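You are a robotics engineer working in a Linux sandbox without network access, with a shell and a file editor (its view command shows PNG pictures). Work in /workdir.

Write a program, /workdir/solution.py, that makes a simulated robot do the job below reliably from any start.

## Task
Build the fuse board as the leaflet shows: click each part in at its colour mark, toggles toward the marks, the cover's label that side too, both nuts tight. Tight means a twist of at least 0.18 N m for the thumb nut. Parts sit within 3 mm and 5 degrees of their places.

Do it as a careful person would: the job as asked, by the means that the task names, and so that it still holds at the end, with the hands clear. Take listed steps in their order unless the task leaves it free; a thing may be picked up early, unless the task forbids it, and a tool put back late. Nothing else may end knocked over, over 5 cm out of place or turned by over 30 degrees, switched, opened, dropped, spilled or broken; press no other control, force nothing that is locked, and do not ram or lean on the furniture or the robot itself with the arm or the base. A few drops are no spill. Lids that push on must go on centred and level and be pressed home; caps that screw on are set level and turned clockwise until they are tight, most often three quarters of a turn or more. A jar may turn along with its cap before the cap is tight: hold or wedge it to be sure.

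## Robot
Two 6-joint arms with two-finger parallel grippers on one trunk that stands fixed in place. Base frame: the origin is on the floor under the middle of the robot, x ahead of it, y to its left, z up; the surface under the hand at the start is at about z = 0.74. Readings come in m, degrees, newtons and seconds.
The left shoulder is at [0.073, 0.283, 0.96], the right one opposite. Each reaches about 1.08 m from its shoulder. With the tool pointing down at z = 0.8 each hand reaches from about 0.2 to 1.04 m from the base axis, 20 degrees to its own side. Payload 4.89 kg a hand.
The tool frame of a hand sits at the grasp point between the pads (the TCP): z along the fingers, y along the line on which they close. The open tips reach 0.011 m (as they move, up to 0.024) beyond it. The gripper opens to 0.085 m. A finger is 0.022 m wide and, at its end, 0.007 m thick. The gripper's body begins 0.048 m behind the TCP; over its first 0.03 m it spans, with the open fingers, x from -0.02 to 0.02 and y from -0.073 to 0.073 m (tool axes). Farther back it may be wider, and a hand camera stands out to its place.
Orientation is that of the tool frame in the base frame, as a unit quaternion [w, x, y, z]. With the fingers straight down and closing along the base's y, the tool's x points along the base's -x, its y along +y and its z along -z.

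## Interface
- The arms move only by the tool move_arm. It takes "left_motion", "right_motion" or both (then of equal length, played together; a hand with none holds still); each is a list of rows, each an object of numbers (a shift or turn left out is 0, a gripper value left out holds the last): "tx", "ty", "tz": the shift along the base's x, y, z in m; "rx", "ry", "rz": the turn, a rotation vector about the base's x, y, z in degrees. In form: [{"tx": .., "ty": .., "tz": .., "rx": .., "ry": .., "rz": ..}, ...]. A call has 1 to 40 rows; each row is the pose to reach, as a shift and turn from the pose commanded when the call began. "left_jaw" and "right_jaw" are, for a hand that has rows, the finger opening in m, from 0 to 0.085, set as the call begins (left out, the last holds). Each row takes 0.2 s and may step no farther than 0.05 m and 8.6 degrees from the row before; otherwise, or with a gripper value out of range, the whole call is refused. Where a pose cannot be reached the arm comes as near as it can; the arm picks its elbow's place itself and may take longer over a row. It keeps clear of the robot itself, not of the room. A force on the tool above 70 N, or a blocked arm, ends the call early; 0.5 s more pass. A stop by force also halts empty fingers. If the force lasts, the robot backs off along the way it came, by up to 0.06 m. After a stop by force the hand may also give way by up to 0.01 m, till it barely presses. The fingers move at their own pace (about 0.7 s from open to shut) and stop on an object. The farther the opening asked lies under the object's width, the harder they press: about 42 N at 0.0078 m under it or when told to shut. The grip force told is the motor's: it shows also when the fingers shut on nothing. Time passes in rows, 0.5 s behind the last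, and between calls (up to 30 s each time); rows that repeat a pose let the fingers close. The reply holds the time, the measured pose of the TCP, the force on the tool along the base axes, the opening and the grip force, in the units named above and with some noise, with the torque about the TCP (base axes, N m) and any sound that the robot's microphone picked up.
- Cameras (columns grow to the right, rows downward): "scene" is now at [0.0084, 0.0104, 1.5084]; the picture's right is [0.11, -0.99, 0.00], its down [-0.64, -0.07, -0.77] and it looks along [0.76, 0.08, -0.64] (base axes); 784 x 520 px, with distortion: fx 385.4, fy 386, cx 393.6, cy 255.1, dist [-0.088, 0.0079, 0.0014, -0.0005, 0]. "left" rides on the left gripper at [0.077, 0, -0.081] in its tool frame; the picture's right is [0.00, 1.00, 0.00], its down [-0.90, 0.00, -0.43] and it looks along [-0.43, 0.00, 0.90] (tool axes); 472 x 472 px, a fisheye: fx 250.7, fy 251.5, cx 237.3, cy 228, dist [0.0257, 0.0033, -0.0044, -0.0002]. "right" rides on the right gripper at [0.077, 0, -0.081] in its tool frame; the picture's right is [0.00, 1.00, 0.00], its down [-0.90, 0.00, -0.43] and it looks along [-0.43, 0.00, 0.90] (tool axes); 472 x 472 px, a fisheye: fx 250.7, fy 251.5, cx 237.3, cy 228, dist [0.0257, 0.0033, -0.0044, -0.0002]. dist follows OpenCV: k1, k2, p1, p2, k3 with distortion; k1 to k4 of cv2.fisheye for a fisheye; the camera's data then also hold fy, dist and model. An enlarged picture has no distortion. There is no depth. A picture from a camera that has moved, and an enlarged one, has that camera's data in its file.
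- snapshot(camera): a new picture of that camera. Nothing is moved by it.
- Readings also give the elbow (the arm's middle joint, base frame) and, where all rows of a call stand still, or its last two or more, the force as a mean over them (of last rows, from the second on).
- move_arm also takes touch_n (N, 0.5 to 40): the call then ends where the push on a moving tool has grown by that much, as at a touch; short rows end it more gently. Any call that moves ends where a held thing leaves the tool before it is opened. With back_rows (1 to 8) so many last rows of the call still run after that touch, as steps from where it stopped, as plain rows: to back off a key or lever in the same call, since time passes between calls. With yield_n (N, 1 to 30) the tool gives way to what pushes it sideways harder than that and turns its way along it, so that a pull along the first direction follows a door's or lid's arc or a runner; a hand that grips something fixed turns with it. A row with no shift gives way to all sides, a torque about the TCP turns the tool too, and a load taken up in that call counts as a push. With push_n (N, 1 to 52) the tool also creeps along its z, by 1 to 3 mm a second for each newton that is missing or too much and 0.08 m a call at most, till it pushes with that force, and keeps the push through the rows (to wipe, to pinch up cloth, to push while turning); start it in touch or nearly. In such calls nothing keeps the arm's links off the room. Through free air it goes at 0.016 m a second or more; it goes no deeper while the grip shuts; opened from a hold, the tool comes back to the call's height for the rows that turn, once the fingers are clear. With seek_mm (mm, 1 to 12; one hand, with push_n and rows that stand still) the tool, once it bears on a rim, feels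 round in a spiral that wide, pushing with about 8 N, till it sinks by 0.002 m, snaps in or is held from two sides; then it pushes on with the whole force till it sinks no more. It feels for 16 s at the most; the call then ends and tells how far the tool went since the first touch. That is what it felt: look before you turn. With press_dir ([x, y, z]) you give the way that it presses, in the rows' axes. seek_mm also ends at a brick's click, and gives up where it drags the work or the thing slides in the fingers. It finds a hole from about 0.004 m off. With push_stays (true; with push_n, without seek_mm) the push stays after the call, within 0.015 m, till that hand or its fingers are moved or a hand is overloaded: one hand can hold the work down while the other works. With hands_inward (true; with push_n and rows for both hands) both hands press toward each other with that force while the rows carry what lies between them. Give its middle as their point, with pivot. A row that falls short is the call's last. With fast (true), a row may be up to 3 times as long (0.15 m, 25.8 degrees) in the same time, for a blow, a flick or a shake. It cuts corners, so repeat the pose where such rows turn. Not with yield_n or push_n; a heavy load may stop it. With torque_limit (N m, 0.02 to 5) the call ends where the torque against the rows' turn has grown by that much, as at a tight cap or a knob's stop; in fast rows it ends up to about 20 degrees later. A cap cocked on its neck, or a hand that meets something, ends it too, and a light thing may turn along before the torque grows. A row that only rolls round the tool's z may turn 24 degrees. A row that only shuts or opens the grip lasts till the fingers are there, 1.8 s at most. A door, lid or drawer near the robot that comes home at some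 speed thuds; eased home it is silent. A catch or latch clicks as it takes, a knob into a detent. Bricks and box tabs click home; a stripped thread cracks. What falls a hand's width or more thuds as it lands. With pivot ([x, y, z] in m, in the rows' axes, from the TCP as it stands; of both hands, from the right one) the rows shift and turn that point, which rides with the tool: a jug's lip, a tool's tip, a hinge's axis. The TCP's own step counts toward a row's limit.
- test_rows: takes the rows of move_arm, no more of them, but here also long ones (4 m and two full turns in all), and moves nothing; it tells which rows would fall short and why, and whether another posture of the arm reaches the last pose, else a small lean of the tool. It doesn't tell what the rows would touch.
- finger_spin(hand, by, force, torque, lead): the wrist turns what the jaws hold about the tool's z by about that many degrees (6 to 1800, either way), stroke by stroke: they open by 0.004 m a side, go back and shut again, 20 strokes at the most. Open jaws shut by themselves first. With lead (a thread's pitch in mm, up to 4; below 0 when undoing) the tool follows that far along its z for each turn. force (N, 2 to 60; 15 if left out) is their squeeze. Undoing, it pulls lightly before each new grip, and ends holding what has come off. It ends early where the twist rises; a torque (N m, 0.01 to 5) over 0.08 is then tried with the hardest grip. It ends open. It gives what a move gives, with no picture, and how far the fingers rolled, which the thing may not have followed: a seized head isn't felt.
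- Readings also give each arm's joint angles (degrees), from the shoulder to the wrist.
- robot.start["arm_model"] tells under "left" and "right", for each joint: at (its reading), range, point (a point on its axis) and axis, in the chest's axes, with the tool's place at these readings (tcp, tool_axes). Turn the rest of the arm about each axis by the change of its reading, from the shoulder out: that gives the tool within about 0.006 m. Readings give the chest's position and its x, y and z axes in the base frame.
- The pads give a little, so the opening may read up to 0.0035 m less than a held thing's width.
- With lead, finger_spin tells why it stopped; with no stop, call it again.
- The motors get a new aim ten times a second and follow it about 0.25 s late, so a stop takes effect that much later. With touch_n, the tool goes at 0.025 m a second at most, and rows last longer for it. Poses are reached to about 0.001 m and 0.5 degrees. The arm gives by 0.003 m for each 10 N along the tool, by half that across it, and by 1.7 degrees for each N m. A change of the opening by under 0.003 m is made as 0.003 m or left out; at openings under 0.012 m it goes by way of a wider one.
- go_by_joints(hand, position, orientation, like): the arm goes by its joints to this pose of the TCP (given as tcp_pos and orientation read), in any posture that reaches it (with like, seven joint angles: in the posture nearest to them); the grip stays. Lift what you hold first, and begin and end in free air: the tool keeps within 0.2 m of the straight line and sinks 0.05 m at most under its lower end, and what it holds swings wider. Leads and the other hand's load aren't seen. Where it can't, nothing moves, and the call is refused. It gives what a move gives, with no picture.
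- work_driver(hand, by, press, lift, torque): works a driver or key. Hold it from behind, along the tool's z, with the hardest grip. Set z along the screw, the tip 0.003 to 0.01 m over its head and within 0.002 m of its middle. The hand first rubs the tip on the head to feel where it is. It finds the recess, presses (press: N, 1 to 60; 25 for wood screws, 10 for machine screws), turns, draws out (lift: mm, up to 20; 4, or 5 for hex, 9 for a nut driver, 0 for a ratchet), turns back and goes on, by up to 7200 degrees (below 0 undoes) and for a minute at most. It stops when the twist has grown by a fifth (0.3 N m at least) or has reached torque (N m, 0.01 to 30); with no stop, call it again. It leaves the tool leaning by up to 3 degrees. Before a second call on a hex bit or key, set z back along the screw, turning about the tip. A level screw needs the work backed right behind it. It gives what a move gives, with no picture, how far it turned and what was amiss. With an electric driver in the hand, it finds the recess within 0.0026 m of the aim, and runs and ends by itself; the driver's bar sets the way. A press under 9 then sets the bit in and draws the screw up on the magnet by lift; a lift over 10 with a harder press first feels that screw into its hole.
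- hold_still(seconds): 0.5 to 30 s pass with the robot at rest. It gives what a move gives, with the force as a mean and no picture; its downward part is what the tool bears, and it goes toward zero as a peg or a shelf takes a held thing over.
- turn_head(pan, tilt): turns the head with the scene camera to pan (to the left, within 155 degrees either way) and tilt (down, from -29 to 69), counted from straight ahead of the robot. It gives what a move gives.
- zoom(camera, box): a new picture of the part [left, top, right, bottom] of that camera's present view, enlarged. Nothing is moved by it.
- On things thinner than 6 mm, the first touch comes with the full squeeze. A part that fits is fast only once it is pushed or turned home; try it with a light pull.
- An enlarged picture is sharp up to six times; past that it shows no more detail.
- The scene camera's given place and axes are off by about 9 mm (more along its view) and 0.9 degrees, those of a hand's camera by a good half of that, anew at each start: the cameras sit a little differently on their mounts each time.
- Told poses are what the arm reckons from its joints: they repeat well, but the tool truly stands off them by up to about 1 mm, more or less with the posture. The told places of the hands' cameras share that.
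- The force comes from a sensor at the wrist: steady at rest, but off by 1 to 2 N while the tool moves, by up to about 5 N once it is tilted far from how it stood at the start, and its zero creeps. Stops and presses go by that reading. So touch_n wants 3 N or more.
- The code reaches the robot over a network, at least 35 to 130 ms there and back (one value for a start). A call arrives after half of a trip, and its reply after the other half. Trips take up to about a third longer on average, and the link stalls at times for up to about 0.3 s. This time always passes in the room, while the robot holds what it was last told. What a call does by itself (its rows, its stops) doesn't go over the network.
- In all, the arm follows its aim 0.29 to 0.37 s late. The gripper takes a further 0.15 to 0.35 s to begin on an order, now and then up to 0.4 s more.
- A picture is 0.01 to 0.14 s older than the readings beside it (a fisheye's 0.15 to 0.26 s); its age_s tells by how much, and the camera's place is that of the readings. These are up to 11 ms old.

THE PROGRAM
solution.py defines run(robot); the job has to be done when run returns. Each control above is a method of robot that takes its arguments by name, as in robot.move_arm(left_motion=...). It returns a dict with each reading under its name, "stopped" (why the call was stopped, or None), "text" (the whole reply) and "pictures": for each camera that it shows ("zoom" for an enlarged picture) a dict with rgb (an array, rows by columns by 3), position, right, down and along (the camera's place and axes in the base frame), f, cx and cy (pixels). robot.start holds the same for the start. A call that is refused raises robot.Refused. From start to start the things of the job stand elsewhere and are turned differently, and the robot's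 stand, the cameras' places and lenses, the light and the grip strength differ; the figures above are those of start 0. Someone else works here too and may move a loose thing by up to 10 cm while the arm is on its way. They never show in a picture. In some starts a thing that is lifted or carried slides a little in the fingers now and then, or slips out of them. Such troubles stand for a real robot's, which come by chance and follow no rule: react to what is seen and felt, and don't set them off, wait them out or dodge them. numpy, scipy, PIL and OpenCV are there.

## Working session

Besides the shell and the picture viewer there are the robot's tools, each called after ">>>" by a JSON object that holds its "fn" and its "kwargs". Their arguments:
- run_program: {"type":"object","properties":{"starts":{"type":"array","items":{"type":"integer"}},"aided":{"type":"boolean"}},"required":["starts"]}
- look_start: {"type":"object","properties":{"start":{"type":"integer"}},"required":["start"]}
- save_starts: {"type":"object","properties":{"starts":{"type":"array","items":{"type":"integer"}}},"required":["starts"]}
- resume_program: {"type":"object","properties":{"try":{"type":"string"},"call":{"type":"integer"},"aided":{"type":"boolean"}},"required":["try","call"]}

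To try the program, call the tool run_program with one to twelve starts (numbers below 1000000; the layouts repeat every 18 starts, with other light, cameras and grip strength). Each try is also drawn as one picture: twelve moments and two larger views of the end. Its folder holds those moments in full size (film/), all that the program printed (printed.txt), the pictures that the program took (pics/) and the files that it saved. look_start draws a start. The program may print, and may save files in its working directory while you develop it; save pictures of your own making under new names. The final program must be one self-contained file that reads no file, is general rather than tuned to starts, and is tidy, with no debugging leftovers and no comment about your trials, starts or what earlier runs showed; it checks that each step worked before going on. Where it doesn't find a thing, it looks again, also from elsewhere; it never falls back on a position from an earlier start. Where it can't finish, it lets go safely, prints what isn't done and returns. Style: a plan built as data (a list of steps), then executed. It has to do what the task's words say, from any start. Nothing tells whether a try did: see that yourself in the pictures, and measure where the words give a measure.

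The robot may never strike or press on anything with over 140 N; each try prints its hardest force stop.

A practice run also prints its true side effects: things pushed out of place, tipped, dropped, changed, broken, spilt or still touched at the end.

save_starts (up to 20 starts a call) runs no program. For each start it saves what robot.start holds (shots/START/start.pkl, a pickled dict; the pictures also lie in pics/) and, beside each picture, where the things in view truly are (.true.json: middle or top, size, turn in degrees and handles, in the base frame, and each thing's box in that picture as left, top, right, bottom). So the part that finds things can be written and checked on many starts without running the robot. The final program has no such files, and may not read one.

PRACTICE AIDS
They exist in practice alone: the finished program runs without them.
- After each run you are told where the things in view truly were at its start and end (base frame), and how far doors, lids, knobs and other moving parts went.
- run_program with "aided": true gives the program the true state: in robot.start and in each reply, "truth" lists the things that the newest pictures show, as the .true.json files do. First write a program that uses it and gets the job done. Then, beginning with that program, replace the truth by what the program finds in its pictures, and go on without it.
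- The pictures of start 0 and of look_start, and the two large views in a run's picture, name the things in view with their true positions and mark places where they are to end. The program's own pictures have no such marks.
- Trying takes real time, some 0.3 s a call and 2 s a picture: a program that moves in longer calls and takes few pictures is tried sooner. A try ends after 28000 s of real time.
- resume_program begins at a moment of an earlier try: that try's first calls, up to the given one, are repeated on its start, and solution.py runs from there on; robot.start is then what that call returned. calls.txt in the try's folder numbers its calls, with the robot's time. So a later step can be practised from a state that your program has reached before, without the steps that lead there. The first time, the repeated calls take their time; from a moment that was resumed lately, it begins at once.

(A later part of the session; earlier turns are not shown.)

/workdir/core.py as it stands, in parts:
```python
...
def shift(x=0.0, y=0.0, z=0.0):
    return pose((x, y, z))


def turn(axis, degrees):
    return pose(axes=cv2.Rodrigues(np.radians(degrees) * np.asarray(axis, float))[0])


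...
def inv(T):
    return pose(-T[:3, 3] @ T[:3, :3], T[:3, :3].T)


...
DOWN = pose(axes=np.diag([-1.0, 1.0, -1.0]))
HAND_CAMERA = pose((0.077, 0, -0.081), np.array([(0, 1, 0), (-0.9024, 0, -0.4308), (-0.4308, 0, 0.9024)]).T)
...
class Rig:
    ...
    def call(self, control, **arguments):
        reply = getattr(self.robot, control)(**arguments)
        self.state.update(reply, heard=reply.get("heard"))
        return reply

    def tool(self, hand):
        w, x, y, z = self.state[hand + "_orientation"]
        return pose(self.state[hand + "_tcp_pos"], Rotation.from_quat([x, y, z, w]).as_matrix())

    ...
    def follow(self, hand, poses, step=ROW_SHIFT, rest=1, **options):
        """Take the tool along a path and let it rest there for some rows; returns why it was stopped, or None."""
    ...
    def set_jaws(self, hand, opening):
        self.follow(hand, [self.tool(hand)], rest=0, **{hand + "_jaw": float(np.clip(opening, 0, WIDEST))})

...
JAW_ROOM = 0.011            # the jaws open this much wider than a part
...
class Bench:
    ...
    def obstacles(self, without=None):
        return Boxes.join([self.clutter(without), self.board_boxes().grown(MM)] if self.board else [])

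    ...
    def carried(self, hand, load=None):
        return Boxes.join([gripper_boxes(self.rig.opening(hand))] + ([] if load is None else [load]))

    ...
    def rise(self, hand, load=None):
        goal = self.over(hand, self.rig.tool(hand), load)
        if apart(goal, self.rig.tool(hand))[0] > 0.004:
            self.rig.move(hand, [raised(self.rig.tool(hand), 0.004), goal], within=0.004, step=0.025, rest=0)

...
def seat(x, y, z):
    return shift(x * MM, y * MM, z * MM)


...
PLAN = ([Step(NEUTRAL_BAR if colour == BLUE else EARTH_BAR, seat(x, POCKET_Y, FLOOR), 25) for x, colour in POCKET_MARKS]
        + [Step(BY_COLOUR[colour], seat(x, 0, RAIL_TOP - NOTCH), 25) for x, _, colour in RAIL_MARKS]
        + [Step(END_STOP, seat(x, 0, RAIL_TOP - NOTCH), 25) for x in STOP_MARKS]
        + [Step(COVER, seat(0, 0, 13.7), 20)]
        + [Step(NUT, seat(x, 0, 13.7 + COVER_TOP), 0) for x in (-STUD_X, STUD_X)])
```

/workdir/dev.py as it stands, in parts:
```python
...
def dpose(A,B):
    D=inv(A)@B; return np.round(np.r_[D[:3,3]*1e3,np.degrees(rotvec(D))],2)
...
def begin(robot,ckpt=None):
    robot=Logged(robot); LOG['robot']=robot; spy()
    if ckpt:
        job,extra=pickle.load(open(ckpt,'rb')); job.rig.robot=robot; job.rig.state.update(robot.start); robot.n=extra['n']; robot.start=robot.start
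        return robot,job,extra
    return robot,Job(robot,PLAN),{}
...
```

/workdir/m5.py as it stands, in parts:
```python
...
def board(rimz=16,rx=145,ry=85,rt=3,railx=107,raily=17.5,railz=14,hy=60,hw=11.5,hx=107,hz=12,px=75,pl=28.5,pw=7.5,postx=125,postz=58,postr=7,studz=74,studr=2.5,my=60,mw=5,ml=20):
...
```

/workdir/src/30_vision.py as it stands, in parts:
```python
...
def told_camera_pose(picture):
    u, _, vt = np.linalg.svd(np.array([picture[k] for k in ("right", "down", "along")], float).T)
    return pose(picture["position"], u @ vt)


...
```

```bash
cd /workdir && cut -c1-220 runs/010_start0/printed.txt | head -150
```

```text
trip sw [ 1 -1  0][1 0 0]; yellow  [ 1 -2 -1][1 0 0]; yellow  [ 0  0 -1][1 0 0]; green b [0 0 0][1 0 0]; black b [ 2 -1  0][1 0 0]; neutral [ 0 -1 -1][0 1 0]; main sw [1 1 0][1 0 0]; green b [ 1 -1  0][1 0 0]; cover [-2 
CKPT 109 learnt
PLAN main switch 1.3s left cost7.7 w45 lean 25->25 tcp[12.4  0.  60.2] from [0.907 0.017] to [0.638 0.463] up[1 0 0]
  #110 t96.8 r131 move_arm left n18 {'left_jaw': 0.0559} p[ 0.9404 -0.0335  0.849 ] F[ 0.7  0.6 -0.5] M[-0.1   0.07 -0.09] o0.0563  
   fit examine #111 d[-1.09 -0.08  2.48 -0.35  0.19  0.02] sup0.95 n231 col[0.94 1.  ] f317
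   fit examine #111 d[ 1.09  0.07  2.48  0.35 -0.2   0.02] sup0.92 n231 col[0.94 1.  ] f317
  #112 t100.2 r134 move_arm left n3 {'touch_n': 5} p[ 0.9393 -0.0324  0.7903] F[ 0.3  0.5 -0.3] M[-0.09  0.02 -0.07] o0.0563  
  #113 t101.9 r135 move_arm left n2 {'touch_n': 5} p[ 0.9393 -0.0323  0.7689] F[0.5 0.5 0. ] M[-0.04  0.06 -0.07] o0.0563  
  #114 t103.3 r136 move_arm left n1 {'left_jaw': 0.0329} p[ 0.9393 -0.0322  0.769 ] F[-0.4  0.7  0.2] M[-0.08 -0.03 -0.05] o0.0449  
   fit sight_load #115 d[ 0.49  1.27 -0.29  0.21 -0.12 -0.5 ] sup0.82 n224 col[0.74 1.  ] f244
  #116 t104.8 r138 move_arm left n4 {} p[ 0.9385 -0.0317  0.8651] F[ 0.4  0.4 -3. ] M[-0.15 -0.03 -0.08] o0.0449  
  #117 t110.2 r144 move_arm left n23 {} p[0.6485 0.4212 0.8673] F[ 0.4  0.2 -1.6] M[0.03 0.06 0.03] o0.0449  
  #118 t111.8 r146 move_arm left n5 {} p[0.5958 0.5046 0.865 ] F[ 0.1 -0.3 -1.3] M[0.05 0.05 0.  ] o0.0449  
   fit sight_load #119 d[ 0.22  0.1   2.22  0.39 -0.28 -0.56] sup0.89 n219 col[0.77 1.  ] f247
  #120 t116.4 r151 move_arm left n3 {'touch_n': 5} p[0.5979 0.5038 0.7735] F[-0.3  0.1 -0.7] M[-0.01 -0.01  0.01] o0.0449  
  #121 t118.2 r152 move_arm left n6 {'touch_n': 3} p[0.5978 0.5048 0.7698] F[ 0.5 -0.1 -0.9] M[0.   0.07 0.06] o0.0449  
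  #122 t119.5 r153 move_arm left n1 {'left_jaw': 0.0559} p[0.5978 0.5048 0.7698] F[ 0.  -0.2  0.7] M[ 0.   -0.01  0.03] o0.0563  
  #123 t121.0 r154 move_arm left n4 {} p[0.5976 0.5047 0.8571] F[-0.2  0.  -0.1] M[ 0.01 -0.01  0.  ] o0.0563  
PLAN main switch 0.3s left cost3.8 w45 lean 50->40 tcp[ 7.3  0.  68.5] from [0.638 0.463] to [0.613 0.487] up[0 0 1]
  #124 t124.1 r156 move_arm left n11 {'left_jaw': 0.0559} p[0.5888 0.5115 0.8563] F[ 1.1  0.3 -0.7] M[-0.09  0.03 -0.17] o0.0563  
   fit examine #125 d[-0.22 -0.41  0.01 -2.67  0.06  0.03] sup0.87 n173 col[0.98 1.  ] f572
   fit examine #125 d[ 0.24  0.41 -0.    2.66 -0.06  0.03] sup0.82 n172 col[0.92 1.  ] f572
  #126 t127.9 r159 move_arm left n3 {'touch_n': 5} p[0.5901 0.5118 0.7846] F[ 1.1  0.8 -0.3] M[-0.1   0.06 -0.2 ] o0.0563  
  #127 t129.6 r160 move_arm left n2 {'touch_n': 5} p[0.5904 0.5117 0.7645] F[ 1.1  0.8 -0.4] M[-0.11  0.05 -0.21] o0.0563  
  #128 t130.8 r161 move_arm left n1 {'left_jaw': 0.0329} p[0.5904 0.5117 0.7646] F[0.9 0.3 0.6] M[-0.09  0.13 -0.23] o0.0451  
   fit sight_load #129 d[-0.03 -0.42 -0.13 -0.    0.21 -0.09] sup0.85 n203 col[0.92 0.99] f419
  #130 t132.4 r163 move_arm left n4 {} p[0.5897 0.5116 0.8598] F[ 1.   0.9 -3.2] M[-0.15  0.03 -0.21] o0.0451  
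  #131 t137.2 r168 move_arm left n21 {} p[0.6061 0.4879 0.9031] F[ 1.3  1.5 -1.7] M[-0.19  0.15 -0.14] o0.0451  
   fit sight_load #132 d[ 2.08 -0.81 -1.86 -0.05  0.09 -0.01] sup0.96 n202 col[0.81 1.  ] f419
  #133 t141.8 r172 move_arm left n3 {'touch_n': 5} p[0.6072 0.4869 0.8137] F[ 1.5  1.2 -2. ] M[-0.18  0.16 -0.13] o0.0451  
  #134 t143.6 r174 move_arm left n6 {'touch_n': 3} p[0.6077 0.4871 0.8099] F[2.2 2.1 0.4] M[-0.27  0.17 -0.12] o0.0451  
  #135 t144.7 r174 move_arm left n1 {'left_jaw': 0.0561} p[0.6084 0.4872 0.8089] F[ 1.3  1.5 -0.4] M[-0.21  0.11 -0.14] o0.0563  
  #136 t145.9 r175 move_arm left n3 {} p[0.6078 0.4871 0.8571] F[ 1.3  1.5 -1.3] M[-0.2   0.02 -0.18] o0.0563  
PLAN main switch 0.0s left cost0.4 w45 lean 0->0 tcp[ 0.  0. 67.] from [0.613 0.487] to [0.77  0.122] up[0 0 1] F
  #137 t148.0 r176 move_arm left n7 {'left_jaw': 0.0559} p[0.6128 0.4874 0.8546] F[0.1 0.  0.5] M[-0.01  0.02 -0.01] o0.0563  
   fit examine #138 d[-0.67 -0.36 -0.07 -0.05  0.04 -0.01] sup0.89 n296 col[0.92 1.  ] f433
   fit examine #138 d[ 0.67  0.35 -0.01  0.02 -0.1   0.03] sup0.75 n295 col[0.6 1. ] f433
  #139 t150.1 r178 move_arm left n2 {'touch_n': 5} p[0.6137 0.4875 0.8263] F[-0.1  0.6  0.6] M[-0.08 -0.02  0.  ] o0.0563  
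  #140 t151.8 r180 move_arm left n2 {'touch_n': 5} p[0.6134 0.4876 0.8069] F[0.  0.1 0.5] M[-0.03  0.   -0.01] o0.0563  
  #141 t153.2 r181 move_arm left n1 {'left_jaw': 0.0329} p[0.6135 0.4876 0.8071] F[0.1 0.8 0.6] M[-0.08 -0.02  0.  ] o0.0449  
   fit sight_load #142 d[-0.06 -0.36 -0.25  0.07  0.27  0.17] sup0.85 n265 col[0.82 0.9 ] f421
  #143 t154.8 r183 move_arm left n4 {} p[0.6134 0.4875 0.9023] F[ 0.1  0.3 -2.3] M[-0.05  0.03 -0.02] o0.0449  
  #144 t158.7 r186 move_arm left n12 {} p[0.7689 0.1225 0.9021] F[ 0.   0.5 -1.7] M[-0.08  0.    0.  ] o0.0449  
   fit sight_load #145 d[-1.74 -1.29 -0.05  0.12  0.13  0.07] sup0.77 n262 col[0.76 0.88] f421
  #146 t163.6 r192 move_arm left n3 {'touch_n': 5} p[0.7703 0.121  0.824 ] F[ 0.   0.7 -1.4] M[-0.12  0.01  0.  ] o0.0449  
   fit sight_load #147 d[ 0.13 -0.35 -0.42 -0.    0.17  0.11] sup0.76 n262 col[0.78 0.88] f425
   fit probe #149 d[-0.08  0.15 -0.02  0.02 -0.02  0.01] sup0.99 n309 col[0.84 0.51] f274
  #150 t164.9 r195 move_arm left n2 {} p[0.7696 0.1208 0.8242] F[ 0.4  0.5 -1.5] M[-0.07  0.07  0.  ] o0.0449  
CKPT 150 above main switch
  #151 t166.2 r197 move_arm left n3 {} p[0.7701 0.1207 0.8223] F[ 0.8  0.3 -0.3] M[-0.04  0.01  0.  ] o0.0449  
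     h 6.0 part [-0.16  0.22  6.43  0.07  0.24  0.39]
  #152 t167.4 r198 move_arm left n3 {} p[0.7704 0.1206 0.821 ] F[0.2 0.3 2.3] M[-0.04  0.03 -0.01] o0.0449  
     h 4.0 part [-0.06  0.52  5.13  0.07  0.24  0.39]
  #153 t168.7 r199 move_arm left n3 {} p[0.7704 0.1206 0.8206] F[-0.5  0.5  4.7] M[-0.05  0.04  0.01] o0.0449  
     h 2.0 part [-0.06  0.52  4.73  0.07  0.24  0.39]
  #154 t169.9 r201 move_arm left n3 {} p[0.7701 0.1203 0.8201] F[-1.1  0.7  7.6] M[-0.03  0.09 -0.02] o0.0449  
     h 0.0 part [0.23 0.21 4.23 0.07 0.24 0.39]
  #155 t171.2 r202 move_arm left n3 {} p[0.7703 0.1206 0.8195] F[-1.6  0.8  9.9] M[0.03 0.13 0.  ] o0.0449  
     h -2.0 part [ 0.03  0.32  3.63 -0.01  0.16  0.39]
  #156 t172.4 r203 move_arm left n3 {} p[0.7703 0.1203 0.8186] F[-2.3  1.  12.9] M[0.03 0.19 0.01] o0.0449  
     h -4.0 part [ 0.14  0.32  2.73 -0.01  0.32  0.39]
  #157 t173.7 r205 move_arm left n3 {} p[0.7703 0.1203 0.8172] F[-2.9  1.2 14.4] M[-0.01  0.17  0.  ] o0.0449  
     h -6.0 part [ 0.14  0.32  1.33 -0.01  0.32  0.39]
  #158 t174.9 r206 move_arm left n3 {} p[0.7703 0.1205 0.8165] F[-3.6  2.4 16.1] M[-0.08  0.18 -0.02] o0.0449  {'heard': 'snap'}
     h -8.0 part [0.22 0.42 0.62 0.07 0.08 0.39]
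  #159 t176.2 r207 move_arm left n3 {} p[0.7702 0.1206 0.8165] F[-3.5  1.8 11.7] M[-0.14 -0.21  0.04] o0.0449  
  #160 t177.4 r209 move_arm left n3 {} p[0.7701 0.1206 0.8165] F[-0.7  1.7  9.7] M[-0.26  0.59 -0.03] o0.0449  
  #161 t178.7 r211 move_arm left n3 {} p[0.7701 0.1206 0.8165] F[-1.4  1.   5.3] M[-0.17 -0.14 -0.01] o0.0449  
  #162 t180.0 r212 move_arm left n3 {} p[0.7702 0.1205 0.8165] F[0.  0.5 2.3] M[-0.12  0.43 -0.03] o0.0449  
  #163 t181.2 r213 move_arm left n3 {} p[0.7701 0.1205 0.8165] F[-0.2  0.  -5.5] M[-0.1  -0.09  0.21] o0.0449  
  #164 t182.5 r215 move_arm left n3 {} p[0.7703 0.1205 0.8166] F[-2.4  0.8  1.3] M[-0.07  0.02 -0.06] o0.0449  
   fit sight_load #165 d[ 0.11 -0.33 -0.85  0.01  0.18  0.07] sup0.76 n263 col[0.75 0.88] f425
  #166 t184.0 r217 move_arm left n1 {'left_jaw': 0.0559} p[0.7703 0.1205 0.8166] F[-0.2  0.3  0.5] M[-0.06 -0.03 -0.01] o0.0563  
  #167 t185.1 r217 move_arm left n2 {} p[0.7702 0.1208 0.8534] F[-0.4  0.3 -0.2] M[-0.05 -0.06 -0.03] o0.0563  
[{'name': 'main switch', 'centre': [0.77, 0.122, 0.784], 'size': [0.036, 0.08, 0.07], 'yaw': -89.0, 'tilt': 1, 'foot_top_z': [0.749, 0.82]}]
PLAN trip switch 3.6s right cost6.3 w45 lean 0->0 tcp[ 7.1  0.  57.3] from [ 0.867 -0.439] to [ 0.886 -0.315] up[1 0 0]
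  #169 t192.0 r225 move_arm left n13 {} p[0.4496 0.3598 1.27  ] F[ 0.   0.4 -0.2] M[-0.07  0.   -0.01] o0.0563  
  #170 t196.5 r227 move_arm right n19 {'right_jaw': 0.0559} p[ 0.8979 -0.3908  0.8451] F[-0.1 -0.7 -0.4] M[ 0.08 -0.03 -0.01] o0.0563  
   fit examine #171 d[-0.06 -0.39  0.01 -0.04 -0.04  0.02] sup0.77 n294 col[0.85 1.  ] f509
   fit examine #171 d[ 0.07  0.37 -0.01 -0.02  0.01  0.02] sup0.65 n294 col[0.77 1.  ] f509
  #172 t199.9 r230 move_arm right n3 {'touch_n': 5} p[ 0.8972 -0.3918  0.7847] F[-0.7 -0.4  0.1] M[ 0.04 -0.09  0.01] o0.0563  
  #173 t201.6 r231 move_arm right n2 {'touch_n': 5} p[ 0.8978 -0.3909  0.7651] F[-0.1  0.1  0.1] M[-0.03 -0.02  0.01] o0.0563  
  #174 t203.0 r232 move_arm right n1 {'right_jaw': 0.0329} p[ 0.8977 -0.3909  0.7652] F[-0.8  0.1  1.2] M[-0.11 -0.02 -0.04] o0.0449  
   fit sight_load #175 d[-1.74  0.3  -0.57 -0.06  0.8   0.04] sup0.50 n154 col[0.61 0.6 ] f389
  #176 t204.5 r234 move_arm right n4 {} p[ 0.8985 -0.3911  0.8603] F[ 0.1 -0.8 -1.9] M[ 0.13 -0.01 -0.02] o0.0449  
  #177 t207.4 r237 move_arm right n11 {} p[ 0.8451 -0.2738  0.8601] F[-0.2 -0.4 -1.9] M[ 0.1   0.   -0.01] o0.0449  
   fit sight_load #178 d[-1.99  0.27 -1.26  0.09  1.16  0.1 ] sup0.70 n154 col[0.8 0.6] f392
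  #179 t212.0 r242 move_arm right n3 {'touch_n': 5} p[ 0.8462 -0.2739  0.7694] F[ 0.  -0.1 -1.9] M[0.02 0.04 0.01] o0.0449  
  #180 t213.8 r244 move_arm right n6 {'touch_n': 3} p[ 0.8464 -0.2738  0.7657] F[-0.2 -0.3 -1.1] M[ 0.05 -0.06  0.01] o0.0449  
  #181 t215.1 r245 move_arm right n1 {'right_jaw': 0.0559} p[ 0.8463 -0.2739  0.7646] F[-0.5 -0.3  0.6] M[ 0.03 -0.08  0.01] o0.0563  
  #182 t216.5 r246 move_arm right n4 {} p[ 0.8461 -0.2738  0.8551] F[ 0.  -0.8 -0.3] M[ 0.09  0.01 -0.02] o0.0563  
PLAN trip switch 0.3s right cost3.7 w45 lean 50->40 tcp[ 7.3  0.  68.5] from [ 0.886 -0.315] to [ 0.862 -0.29 ] up[0 0 1]
  #183 t221.9 r249 move_arm right n22 {'right_jaw': 0.0559} p[ 0.8387 -0.2675  0.8623] F[0.8 0.3 1.7] M[ 0.1   0.31 -0.08] o0.0563  
  #184 t223.2 r250 move_arm right n3 {'right_jaw': 0.0559} p[ 0.8379 -0.2661  0.8553] F[0.4 0.4 2.7] M[ 0.18  0.35 -0.07] o0.0563  
   fit examine #185 d[-0.25  0.62 -1.64 -0.03  0.16  0.03] sup0.90 n160 col[0.95 1.  ] f554
   fit examine #185 d[ 0.3  -0.62 -1.68  0.03 -0.16  0.03] sup0.86 n160 col[0.92 1.  ] f554
  #186 t227.0 r253 move_arm right n3 {'touch_n': 5} p[ 0.839  -0.2671  0.7853] F[1.  0.6 2.3] M[ 0.13  0.36 -0.11] o0.0563  
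  #187 t228.7 r254 move_arm right n2 {'touch_n': 5} p[ 0.8399 -0.2668  0.7652] F[1.2 0.5 2.4] M[ 0.14  0.39 -0.13] o0.0563  
  #188 t230.1 r255 move_arm right n1 {'right_jaw': 0.0329} p[ 0.8398 -0.2668  0.7652] F[0.  0.6 2.7] M[ 0.2   0.33 -0.06] o0.0451  
   fit sight_load #189 d[ 0.08  0.38 -1.01 -0.02  0.42  0.  ] sup0.90 n196 col[0.92 1.  ] f408
  #190 t231.7 r258 move_arm right n4 {} p[ 0.8398 -0.2673  0.8601] F[ 0.5  0.4 -0.7] M[ 0.11  0.29 -0.09] o0.0451  
  #191 t236.3 r263 move_arm right n20 {} p[ 0.8542 -0.2894  0.9028] F[ 0.1  0.8 -1.7] M[-0.12  0.1  -0.08] o0.0451  
   fit sight_load #192 d[-0.6   0.3  -0.21 -0.14  0.63 -0.03] sup0.95 n195 col[0.81 0.99] f409
  #193 t240.9 r268 move_arm right n3 {'touch_n': 5} p[ 0.8532 -0.2899  0.8122] F[ 0.8  0.4 -2.3] M[-0.06  0.1  -0.04] o0.0451  
  #194 t243.5 r271 move_arm right n7 {'touch_n': 3} p[ 0.8542 -0.2899  0.808 ] F[0.9 0.7 0.7] M[-0.11  0.06 -0.05] o0.0451 stopped in row 7 (right hand): the force on the tool changed by as much as was asked; the command
  #195 t244.8 r272 move_arm right n1 {'right_jaw': 0.0561} p[ 0.8542 -0.2899  0.8079] F[0.7 0.4 0.2] M[-0.05  0.14 -0.03] o0.0563  
  #196 t246.0 r272 move_arm right n3 {} p[ 0.8541 -0.2901  0.8573] F[ 0.7  0.9 -0.2] M[-0.12  0.11 -0.1 ] o0.0563  
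PLAN trip switch 0.0s right cost0.3 w45 lean 0->0 tcp[ 0.  0. 67.] from [ 0.862 -0.29 ] to [0.77  0.086] up[0 0 1] F
  #197 t248.1 r274 move_arm right n7 {'right_jaw': 0.0559} p[ 0.8615 -0.2896  0.8548] F[-0.3  0.1 -0.1] M[-0.03 -0.05 -0.01] o0.0563  
   fit examine #198 d[ 0.33  0.23  0.08 -0.12  0.16  0.02] sup0.87 n295 col[0.82 1.  ] f424
   fit examine #198 d[-0.32 -0.25  0.09  0.07 -0.2   0.04] sup0.73 n296 col[0.51 1.  ] f424
  #199 t250.2 r276 move_arm right n2 {'touch_n': 5} p[ 0.8615 -0.2905  0.8263] F[-0.1 -0.2  0. ] M[0.02 0.   0.  ] o0.0563  
  #200 t251.8 r277 move_arm right n2 {'touch_n': 5} p[ 0.8608 -0.2907  0.8075] F[-0.3 -0.3  0. ] M[ 0.03 -0.04  0.  ] o0.0563  
  #201 t253.3 r278 move_arm right n1 {'right_jaw': 0.0329} p[ 0.8607 -0.2906  0.8076] F[-0.3 -0.4  0.8] M[-0.05  0.01  0.  ] o0.0449  
   fit sight_load #202 d[-0.31  0.18 -0.6  -0.36  0.14  0.09] sup0.83 n264 col[0.68 0.9 ] f409
  #203 t254.8 r280 move_arm right n4 {} p[ 0.8604 -0.2904  0.9025] F[ 0.2  0.1 -2. ] M[-0.02  0.02 -0.01] o0.0449  
  #204 t258.1 r283 move_arm right n13 {} p[0.7711 0.0855 0.9027] F[ 0.  -0.1 -2.5] M[ 0.02 -0.03 -0.01] o0.0449  
   fit sight_load #205 d[ 1.03  0.33 -0.48 -0.22 -0.06  0.  ] sup0.74 n265 col[0.53 0.91] f413
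  #206 t262.2 r288 move_arm right n3 {'touch_n': 5} p[0.7712 0.0865 0.8241] F[-0.3  0.  -1.3] M[ 0.   -0.04  0.01] o0.0449  
   fit sight_load #207 d[-0.17  0.26 -0.65 -0.17  0.15  0.02] sup0.77 n265 col[0.49 0.91] f410
   fit probe #211 d[ 0.16 -0.25 -0.52  0.    0.12 -0.02] sup1.00 n319 col[0.84 0.6 ] f427
  #212 t263.6 r293 move_arm right n2 {} p[0.7701 0.0859 0.8243] F[-0.5 -0.4 -2. ] M[-0.15 -0.04  0.05] o0.0449  
CKPT 212 above trip switch
  #213 t264.9 r294 move_arm right n3 {} p[0.7706 0.0859 0.8227] F[ 1.6 -0.9  1. ] M[ 0.   -0.06  0.03] o0.0449  
     h 6.0 part [ 0.26  0.09  6.78  0.06 -0.   -0.11]
  #214 t266.1 r296 move_arm right n3 {} p[0.7706 0.0859 0.8222] F[ 0.4 -0.7  2.9] M[-0.06 -0.07  0.05] o0.0449  
     h 4.0 part [ 0.36 -0.    6.28 -0.03 -0.08 -0.11]
  #215 t267.4 r297 move_arm right n3 {} p[0.7706 0.086  0.8215] F[-0.2 -0.7  5.6] M[-0.11  0.    0.04] o0.0449  
     h 2.0 part [ 0.26 -0.    5.58 -0.03 -0.08 -0.11]
  #216 t268.6 r299 move_arm right n3 {} p[0.7706 0.086  0.8211] F[-0.8 -1.4  8.5] M[-0.1   0.05  0.05] o0.0449  
     h 0.0 part [ 0.26 -0.    5.18 -0.03 -0.08 -0.11]
  #217 t269.9 r301 move_arm right n3 {} p[0.7705 0.0861 0.821 ] F[-1.1 -1.9 10.2] M[-0.09  0.1   0.03] o0.0449  
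     h -2.0 part [ 0.16 -0.1   5.08 -0.03 -0.08 -0.11]
  #218 t271.1 r302 move_arm right n3 {} p[0.7705 0.0862 0.8207] F[-1.8 -2.1 13.6] M[-0.15  0.12  0.06] o0.0449  
     h -4.0 part [-0.04 -0.01  4.78  0.06 -0.   -0.11]
  #219 t272.4 r304 move_arm right n3 {} p[0.7704 0.0861 0.8202] F[-1.7 -2.3 16.9] M[-0.15  0.23  0.07] o0.0449  
     h -6.0 part [ 0.16 -0.2   4.28 -0.03 -0.08 -0.11]
  #220 t273.6 r305 move_arm right n3 {} p[0.7705 0.0862 0.8199] F[-3.1 -2.7 19.3] M[-0.18  0.19  0.08] o0.0449  
     h -8.0 part [ 0.06 -0.1   3.98 -0.03 -0.08  0.05]
  #221 t274.9 r307 move_arm right n3 {} p[0.7705 0.0862 0.8195] F[-3.3 -2.8 21.5] M[-0.22  0.19  0.1 ] o0.0449  
     h -10.0 part [ 0.06 -0.1   3.58 -0.03 -0.08  0.05]
  #222 t276.1 r309 move_arm right n3 {} p[0.7707 0.0861 0.8187] F[-3.6 -3.4 25. ] M[-0.2   0.34  0.08] o0.0449  
     h -12.0 part [ 0.16  0.1   2.78 -0.03 -0.08  0.05]
  #223 t277.4 r311 move_arm right n3 {} p[0.7707 0.0864 0.8166] F[-3.9 -2.3 24. ] M[-0.19  0.23  0.1 ] o0.0449  {'heard': 'snap'}
     h -14.0 part [-0.14 -0.09  0.68 -0.19 -0.08  0.05]
  #224 t278.6 r312 move_arm right n3 {} p[0.7705 0.0864 0.8165] F[-4.9 -3.  19.3] M[-0.43 -0.02  0.09] o0.0449  
  #225 t279.9 r314 move_arm right n3 {} p[0.7704 0.0864 0.8164] F[-6.4 -3.8 17.3] M[ 0.18 -0.28  0.17] o0.0449  
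  #226 t281.1 r316 move_arm right n3 {} p[0.7702 0.0864 0.8163] F[-3.1 -2.8 14.5] M[-0.33  0.54  0.03] o0.0449  
  #227 t282.4 r318 move_arm right n3 {} p[0.7702 0.0864 0.8163] F[-3.4 -3.3  9.3] M[ 0.03 -0.71  0.02] o0.0449  
  #228 t283.7 r320 move_arm right n3 {} p[0.7703 0.0864 0.8163] F[-0.9 -2.5  7.1] M[-0.02  0.5   0.06] o0.0449  
```

View /workdir/runs/010_start0/film.png

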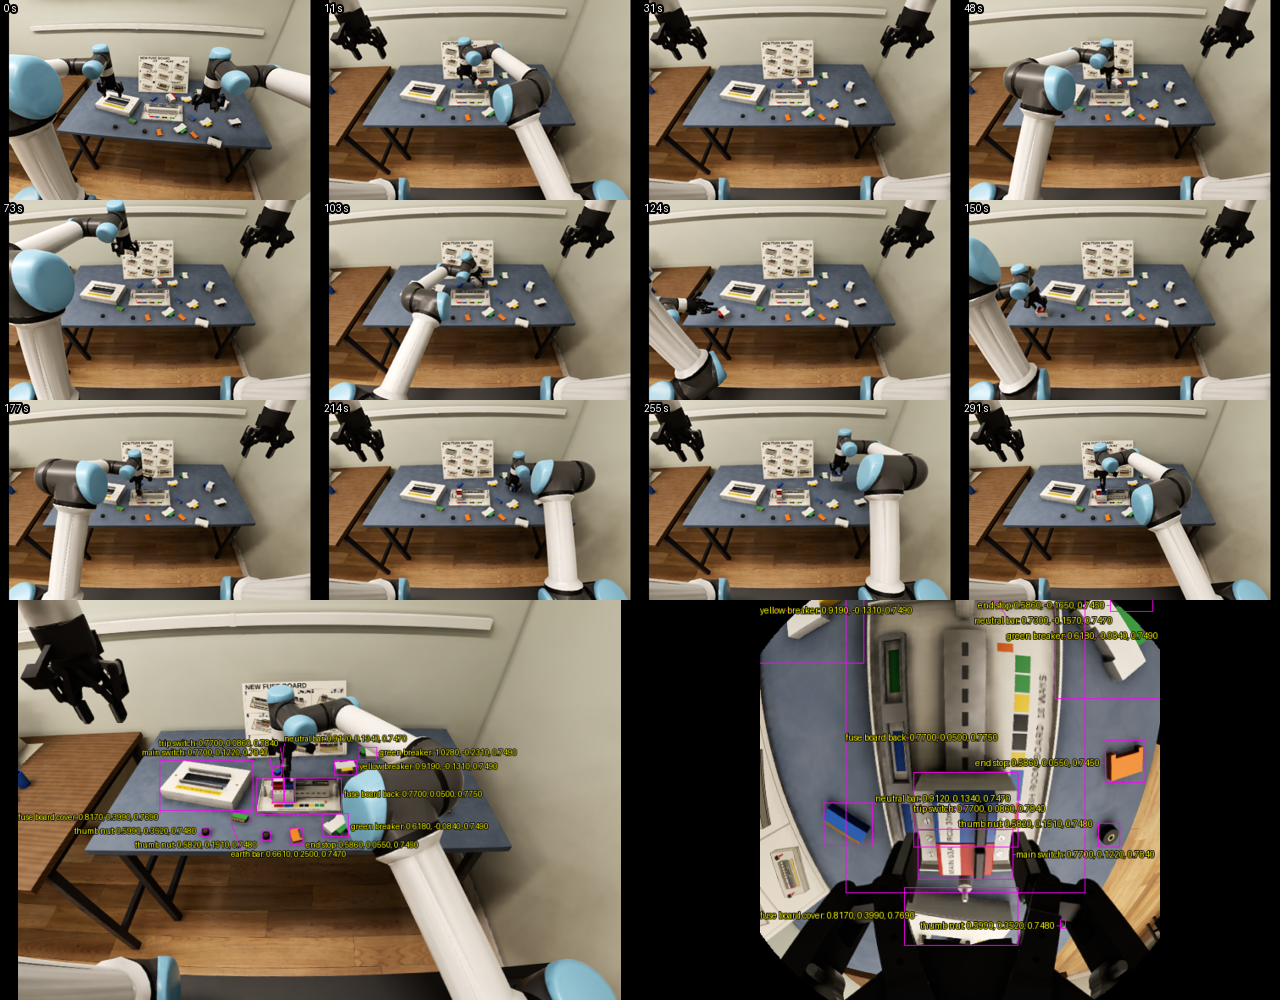

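```bash
cd /workdir && cat > solution.py <<'EOF'
import sys; sys.path.insert(0,'/workdir')
from dev import *
def run(robot):
    robot,job,_=begin(robot,'/workdir/runs/010_start0/ck0212.pkl')
    rig,b,hand=job.rig,job.bench,job.load.hand
    step=PLAN[4]
    P=lambda: print('   part',dpose(b.board[hand]@step.seat@job.alike,rig.tool(hand)@job.load.T))
    r=rig.call('zoom',camera=hand,box=[100,100,300,300]); print(list(r.keys())); p=r['pictures']['zoom']; print({k:v for k,v in p.items() if k!='rgb'})
    print(dpose(HAND_CAMERA,inv(rig.tool(hand))@told_camera_pose(p)))
    for F in (15,30,45):
        rig.follow(hand,[rig.tool(hand)],rest=8,push_n=F,press_dir=[0,0,-1]); P(); print(rig.state['text'][:600])
        if rig.state['heard']: break
    rig.follow(hand,[rig.tool(hand)],rest=3); P()
    rig.follow(hand,[rig.tool(hand)],rest=3); P()
    rig.set_jaws(hand,job.load.opening+JAW_ROOM); P(); job.load=None; b.rise(hand)
    # settling
    for k,goal in enumerate([shift(.7,-.2,.9)@turn(Z,100)@DOWN,shift(.85,-.3,.88)@turn(Z,-40)@turn(X,40)@DOWN,shift(.7,0,.9)@DOWN]):
        path=rig.path(hand,goal,b.carried(hand),b.obstacles())
        rig.follow(hand,path,rest=[1,1,3][k]); print(dpose(goal,rig.tool(hand)))
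        for _ in range(3):
            r=rig.call('zoom',camera=hand,box=[100,100,300,300]); print('  ',r.get('t'),dpose(goal,told_camera_pose(r['pictures']['zoom'])@inv(HAND_CAMERA)))
EOF
```

```text
(no output)
```

>>> {"fn": "resume_program", "kwargs": {"try": "010_start0", "call": 212}}

```text
start 0: the program ran to its end; ended at 286 s after 20 calls; force stops 0; side effects: none; picture: runs/011_start0/film.png
truly, at the start (base frame, m): fuse board cover middle [0.817, 0.399, 0.769], turned -103.0 degrees; main switch middle [0.925, -0.013, 0.758], turned -56.0 degrees; trip switch middle [0.885, -0.409, 0.758], turned 57.0 degrees; yellow breaker middle [0.919, -0.131, 0.749], turned -169.0 degrees; black breaker middle [0.703, -0.459, 0.749], turned -164.0 degrees; black breaker middle [0.55, -0.288, 0.749], turned -144.0 degrees; yellow breaker middle [0.687, -0.257, 0.749], turned -144.0 degrees; green breaker middle [1.028, -0.231, 0.749], turned 89.0 degrees; green breaker middle [0.618, -0.084, 0.749], turned -138.0 degrees; end stop middle [0.586, -0.165, 0.745], turned 130.0 degrees; thumb nut middle [0.599, 0.352, 0.748], turned -37.0 degrees; end stop middle [0.586, 0.055, 0.745], turned 107.0 degrees; thumb nut middle [0.582, 0.151, 0.748], turned 35.0 degrees; neutral bar middle [0.912, 0.134, 0.747], turned 145.0 degrees; neutral bar middle [0.73, -0.157, 0.747], turned -134.0 degrees; earth bar middle [0.661, 0.25, 0.747], turned -107.0 degrees
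truly, at the end (base frame, m): fuse board cover middle [0.817, 0.399, 0.769], turned -103.0 degrees; main switch middle [0.77, 0.122, 0.784], turned -89.0 degrees; trip switch middle [0.77, 0.086, 0.784], turned -90.0 degrees; yellow breaker middle [0.919, -0.131, 0.749], turned -169.0 degrees; black breaker middle [0.703, -0.459, 0.749], turned -164.0 degrees; black breaker middle [0.55, -0.288, 0.749], turned -144.0 degrees; yellow breaker middle [0.687, -0.257, 0.749], turned -144.0 degrees; green breaker middle [1.028, -0.231, 0.749], turned 89.0 degrees; green breaker middle [0.618, -0.084, 0.749], turned -138.0 degrees; end stop middle [0.586, -0.165, 0.745], turned 130.0 degrees; thumb nut middle [0.599, 0.352, 0.748], turned -37.0 degrees; end stop middle [0.586, 0.055, 0.745], turned 107.0 degrees; thumb nut middle [0.582, 0.151, 0.748], turned 35.0 degrees; neutral bar middle [0.912, 0.134, 0.747], turned 145.0 degrees; neutral bar middle [0.73, -0.157, 0.747], turned -134.0 degrees; earth bar middle [0.661, 0.25, 0.747], turned -107.0 degrees
8]
right_moment: [-0.12, 0.18, 0.08]
right_opening: 0.0449
right_grip_force: 41.9
right_joint angles:
  #215 t268.6 r8 move_arm right n9 {'push_n': 30, 'press_dir': [0, 0, -1]} p[0.7707 0.0862 0.8164] F[-8.  -5.1 27.5] M[-0.36  0.51  0.18] o0.0449  {'heard': 'snap'}
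   part [-0.22  0.    0.48 -0.11  0.16  0.05]
t: 268.6
left_tcp_pos: [0.4489, 0.3596, 1.2709]
left_orientation: [-0.001, 0.002, 1.0, 0.004]
left_ft_force: [0.7, 0.1, 0.6]
left_mean force: [0.68, 0.17, 0.48]
left_moment: [-0.04, 0.11, -0.01]
left_opening: 0.0563
left_grip_force: 0.1
left_joint angles: [-10.8, -12.9, 0.0, 82.2, 69.3, 90.4, -11.1]
left_elbow: [-0.0319, 0.3951, 1.3739]
right_tcp_pos: [0.7707, 0.0862, 0.8164]
right_orientation: [-0.001, 0.709, -0.705, -0.004]
right_ft_force: [-8.0, -5.1, 27.5]
right_mean force: [-5.42, -3.92, 24.24]
right_moment: [-0.36, 0.51, 0.18]
right_opening: 0.0449
right_grip_force: 40.8
right_joint angl
  #216 t270.0 r10 move_arm right n4 {} p[0.7707 0.0863 0.8162] F[-8.1 -6.6 27.6] M[-0.25  0.34  0.14] o0.0449  
   part [-0.32  0.    0.28 -0.11  0.16  0.05]
  #217 t271.5 r12 move_arm right n4 {} p[0.7706 0.0863 0.816 ] F[-8.7 -6.5 27.9] M[-0.03  0.73  0.06] o0.0449  
   part [-0.32  0.09  0.08  0.06  0.16 -0.11]
  #218 t274.0 r15 move_arm right n1 {'right_jaw': 0.0559} p[0.7704 0.0863 0.8162] F[-0.3  0.  -0.3] M[-0.01 -0.05  0.02] o0.0563  
   part [-0.32 -0.3   0.28 -0.11  0.16  0.05]
  #219 t275.1 r15 move_arm right n2 {} p[0.7701 0.0862 0.8379] F[-0.1 -0.2 -0.2] M[ 0.02 -0.01  0.  ] o0.0563  
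  #220 t275.9 r16 move_arm right n1 {} p[0.7705 0.0864 0.8545] F[ 0.   0.1 -0.3] M[-0.03  0.01  0.  ] o0.0563  
  #221 t278.2 r17 move_arm right n8 {} p[ 0.6999 -0.2001  0.9004] F[ 0.2  0.3 -0.1] M[-0.05  0.04  0.  ] o0.0563  
[ 0.08  0.12 -0.4   0.31  0.19  0.51]
   None [ 0.31 -0.22 -0.76  0.3   0.26  0.42]
   None [ 0.31 -0.21 -0.76  0.3   0.26  0.42]
   None [ 0.41 -0.16 -0.75  0.28  0.26  0.41]
  #225 t282.9 r22 move_arm right n19 {} p[ 0.8501 -0.3005  0.88  ] F[-0.7 -0.2 -1.8] M[ 0.1  -0.2  -0.06] o0.0563  
[-0.4  -0.24 -0.2   0.02 -0.22 -0.51]
   None [-0.9   0.09 -0.56  0.01 -0.11 -0.61]
   None [-0.92  0.2  -0.47  0.02 -0.11 -0.62]
   None [-0.97  0.08 -0.44  0.02 -0.11 -0.62]
  #229 t285.9 r26 move_arm right n11 {} p[0.6996 0.0003 0.8996] F[ 0.2 -0.2 -0.1] M[0.03 0.02 0.  ] o0.0563  
[ 0.4   0.3   0.4  -0.11  0.11  0.46]
   None [ 0.03  0.13 -0.29 -0.05  0.16  0.32]
   None [ 0.03  0.13 -0.29 -0.05  0.16  0.33]
   None [ 0.03  0.14 -0.29 -0.05  0.16  0.33]
```

```bash
cd /workdir && head -c 2600 runs/011_start0/printed.txt | cut -c1-600 | grep -v "^left_\|^right_"
```

```text
['stopped', 'text', '2.00 times; it has an f, cx and cy of its own', 'pictures']
{'position': array([0.771 , 0.0087, 0.9055]), 'right': array([-1.    , -0.0046,  0.0054]), 'down': array([-0.0018,  0.9014,  0.433 ]), 'along': array([-0.0068,  0.4329, -0.9014]), 'f': 500.4, 'cx': 332.6, 'cy': 309.0, 'age_s': 0.201}
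[-0.32  0.16 -0.28  0.03  0.03 -0.1 ]
  #214 t266.1 r4 move_arm right n9 {'push_n': 15, 'press_dir': [0, 0, -1]} p[0.7704 0.0861 0.8208] F[-2.7 -2.6 13.3] M[-0.12  0.18  0.08] o0.0449  
   part [ 0.16 -0.2   4.88 -0.03 -0.08 -0.11]
t: 266.1
  #215 t268.6 r8 move_arm right n9 {'push_n': 30, 'press_dir': [0, 0, -1]} p[0.7707 0.0862 0.8164] F[-8.  -5.1 27.5] M[-0.36  0.51  0.18] o0.0449  {'heard': 'snap'}
   part [-0.22  0.    0.48 -0.11  0.16  0.05]
t: 268.6
  #216 t270.0 r10 move_arm right n4 {} p[0.7707 0.0863 0.8162] F[-8.1 -6.6 27.6] M[-0.25  0.34  0.14] o0.0449  
   part [-0.32  0.    0.28 -0.11  0.16  0.05]
  #217 t271.5 r12 move_arm right n4 {} p[0.7706 0.0863 0.816 ] F[-8.7 -6.5 27.9] M[-0.03  0.73  0.06] o0.0449  
   part [-0.32  0.09  0.08  0.06  0.16 -0.11]
  #218 t274.0 r15 move_arm right n1 {'right_jaw': 0.0559} p[0.7704 0.0863 0.8162] F[-0.3  0.  -0.3] M[-0.01 -0.05  0.02] o0.0563  
   part [-0.32 -0.3   0.28 -0.11  0.16  0.05]
  #219 t275.1 r15 move_arm right n2 {} p[0.7701 0.0862 0.8379] F[-0.1 -0.2 -0.2] M[ 0.02 -0.01  0.  ] o0.0563  
  #220 t275.9 r16 move_arm right n1
```

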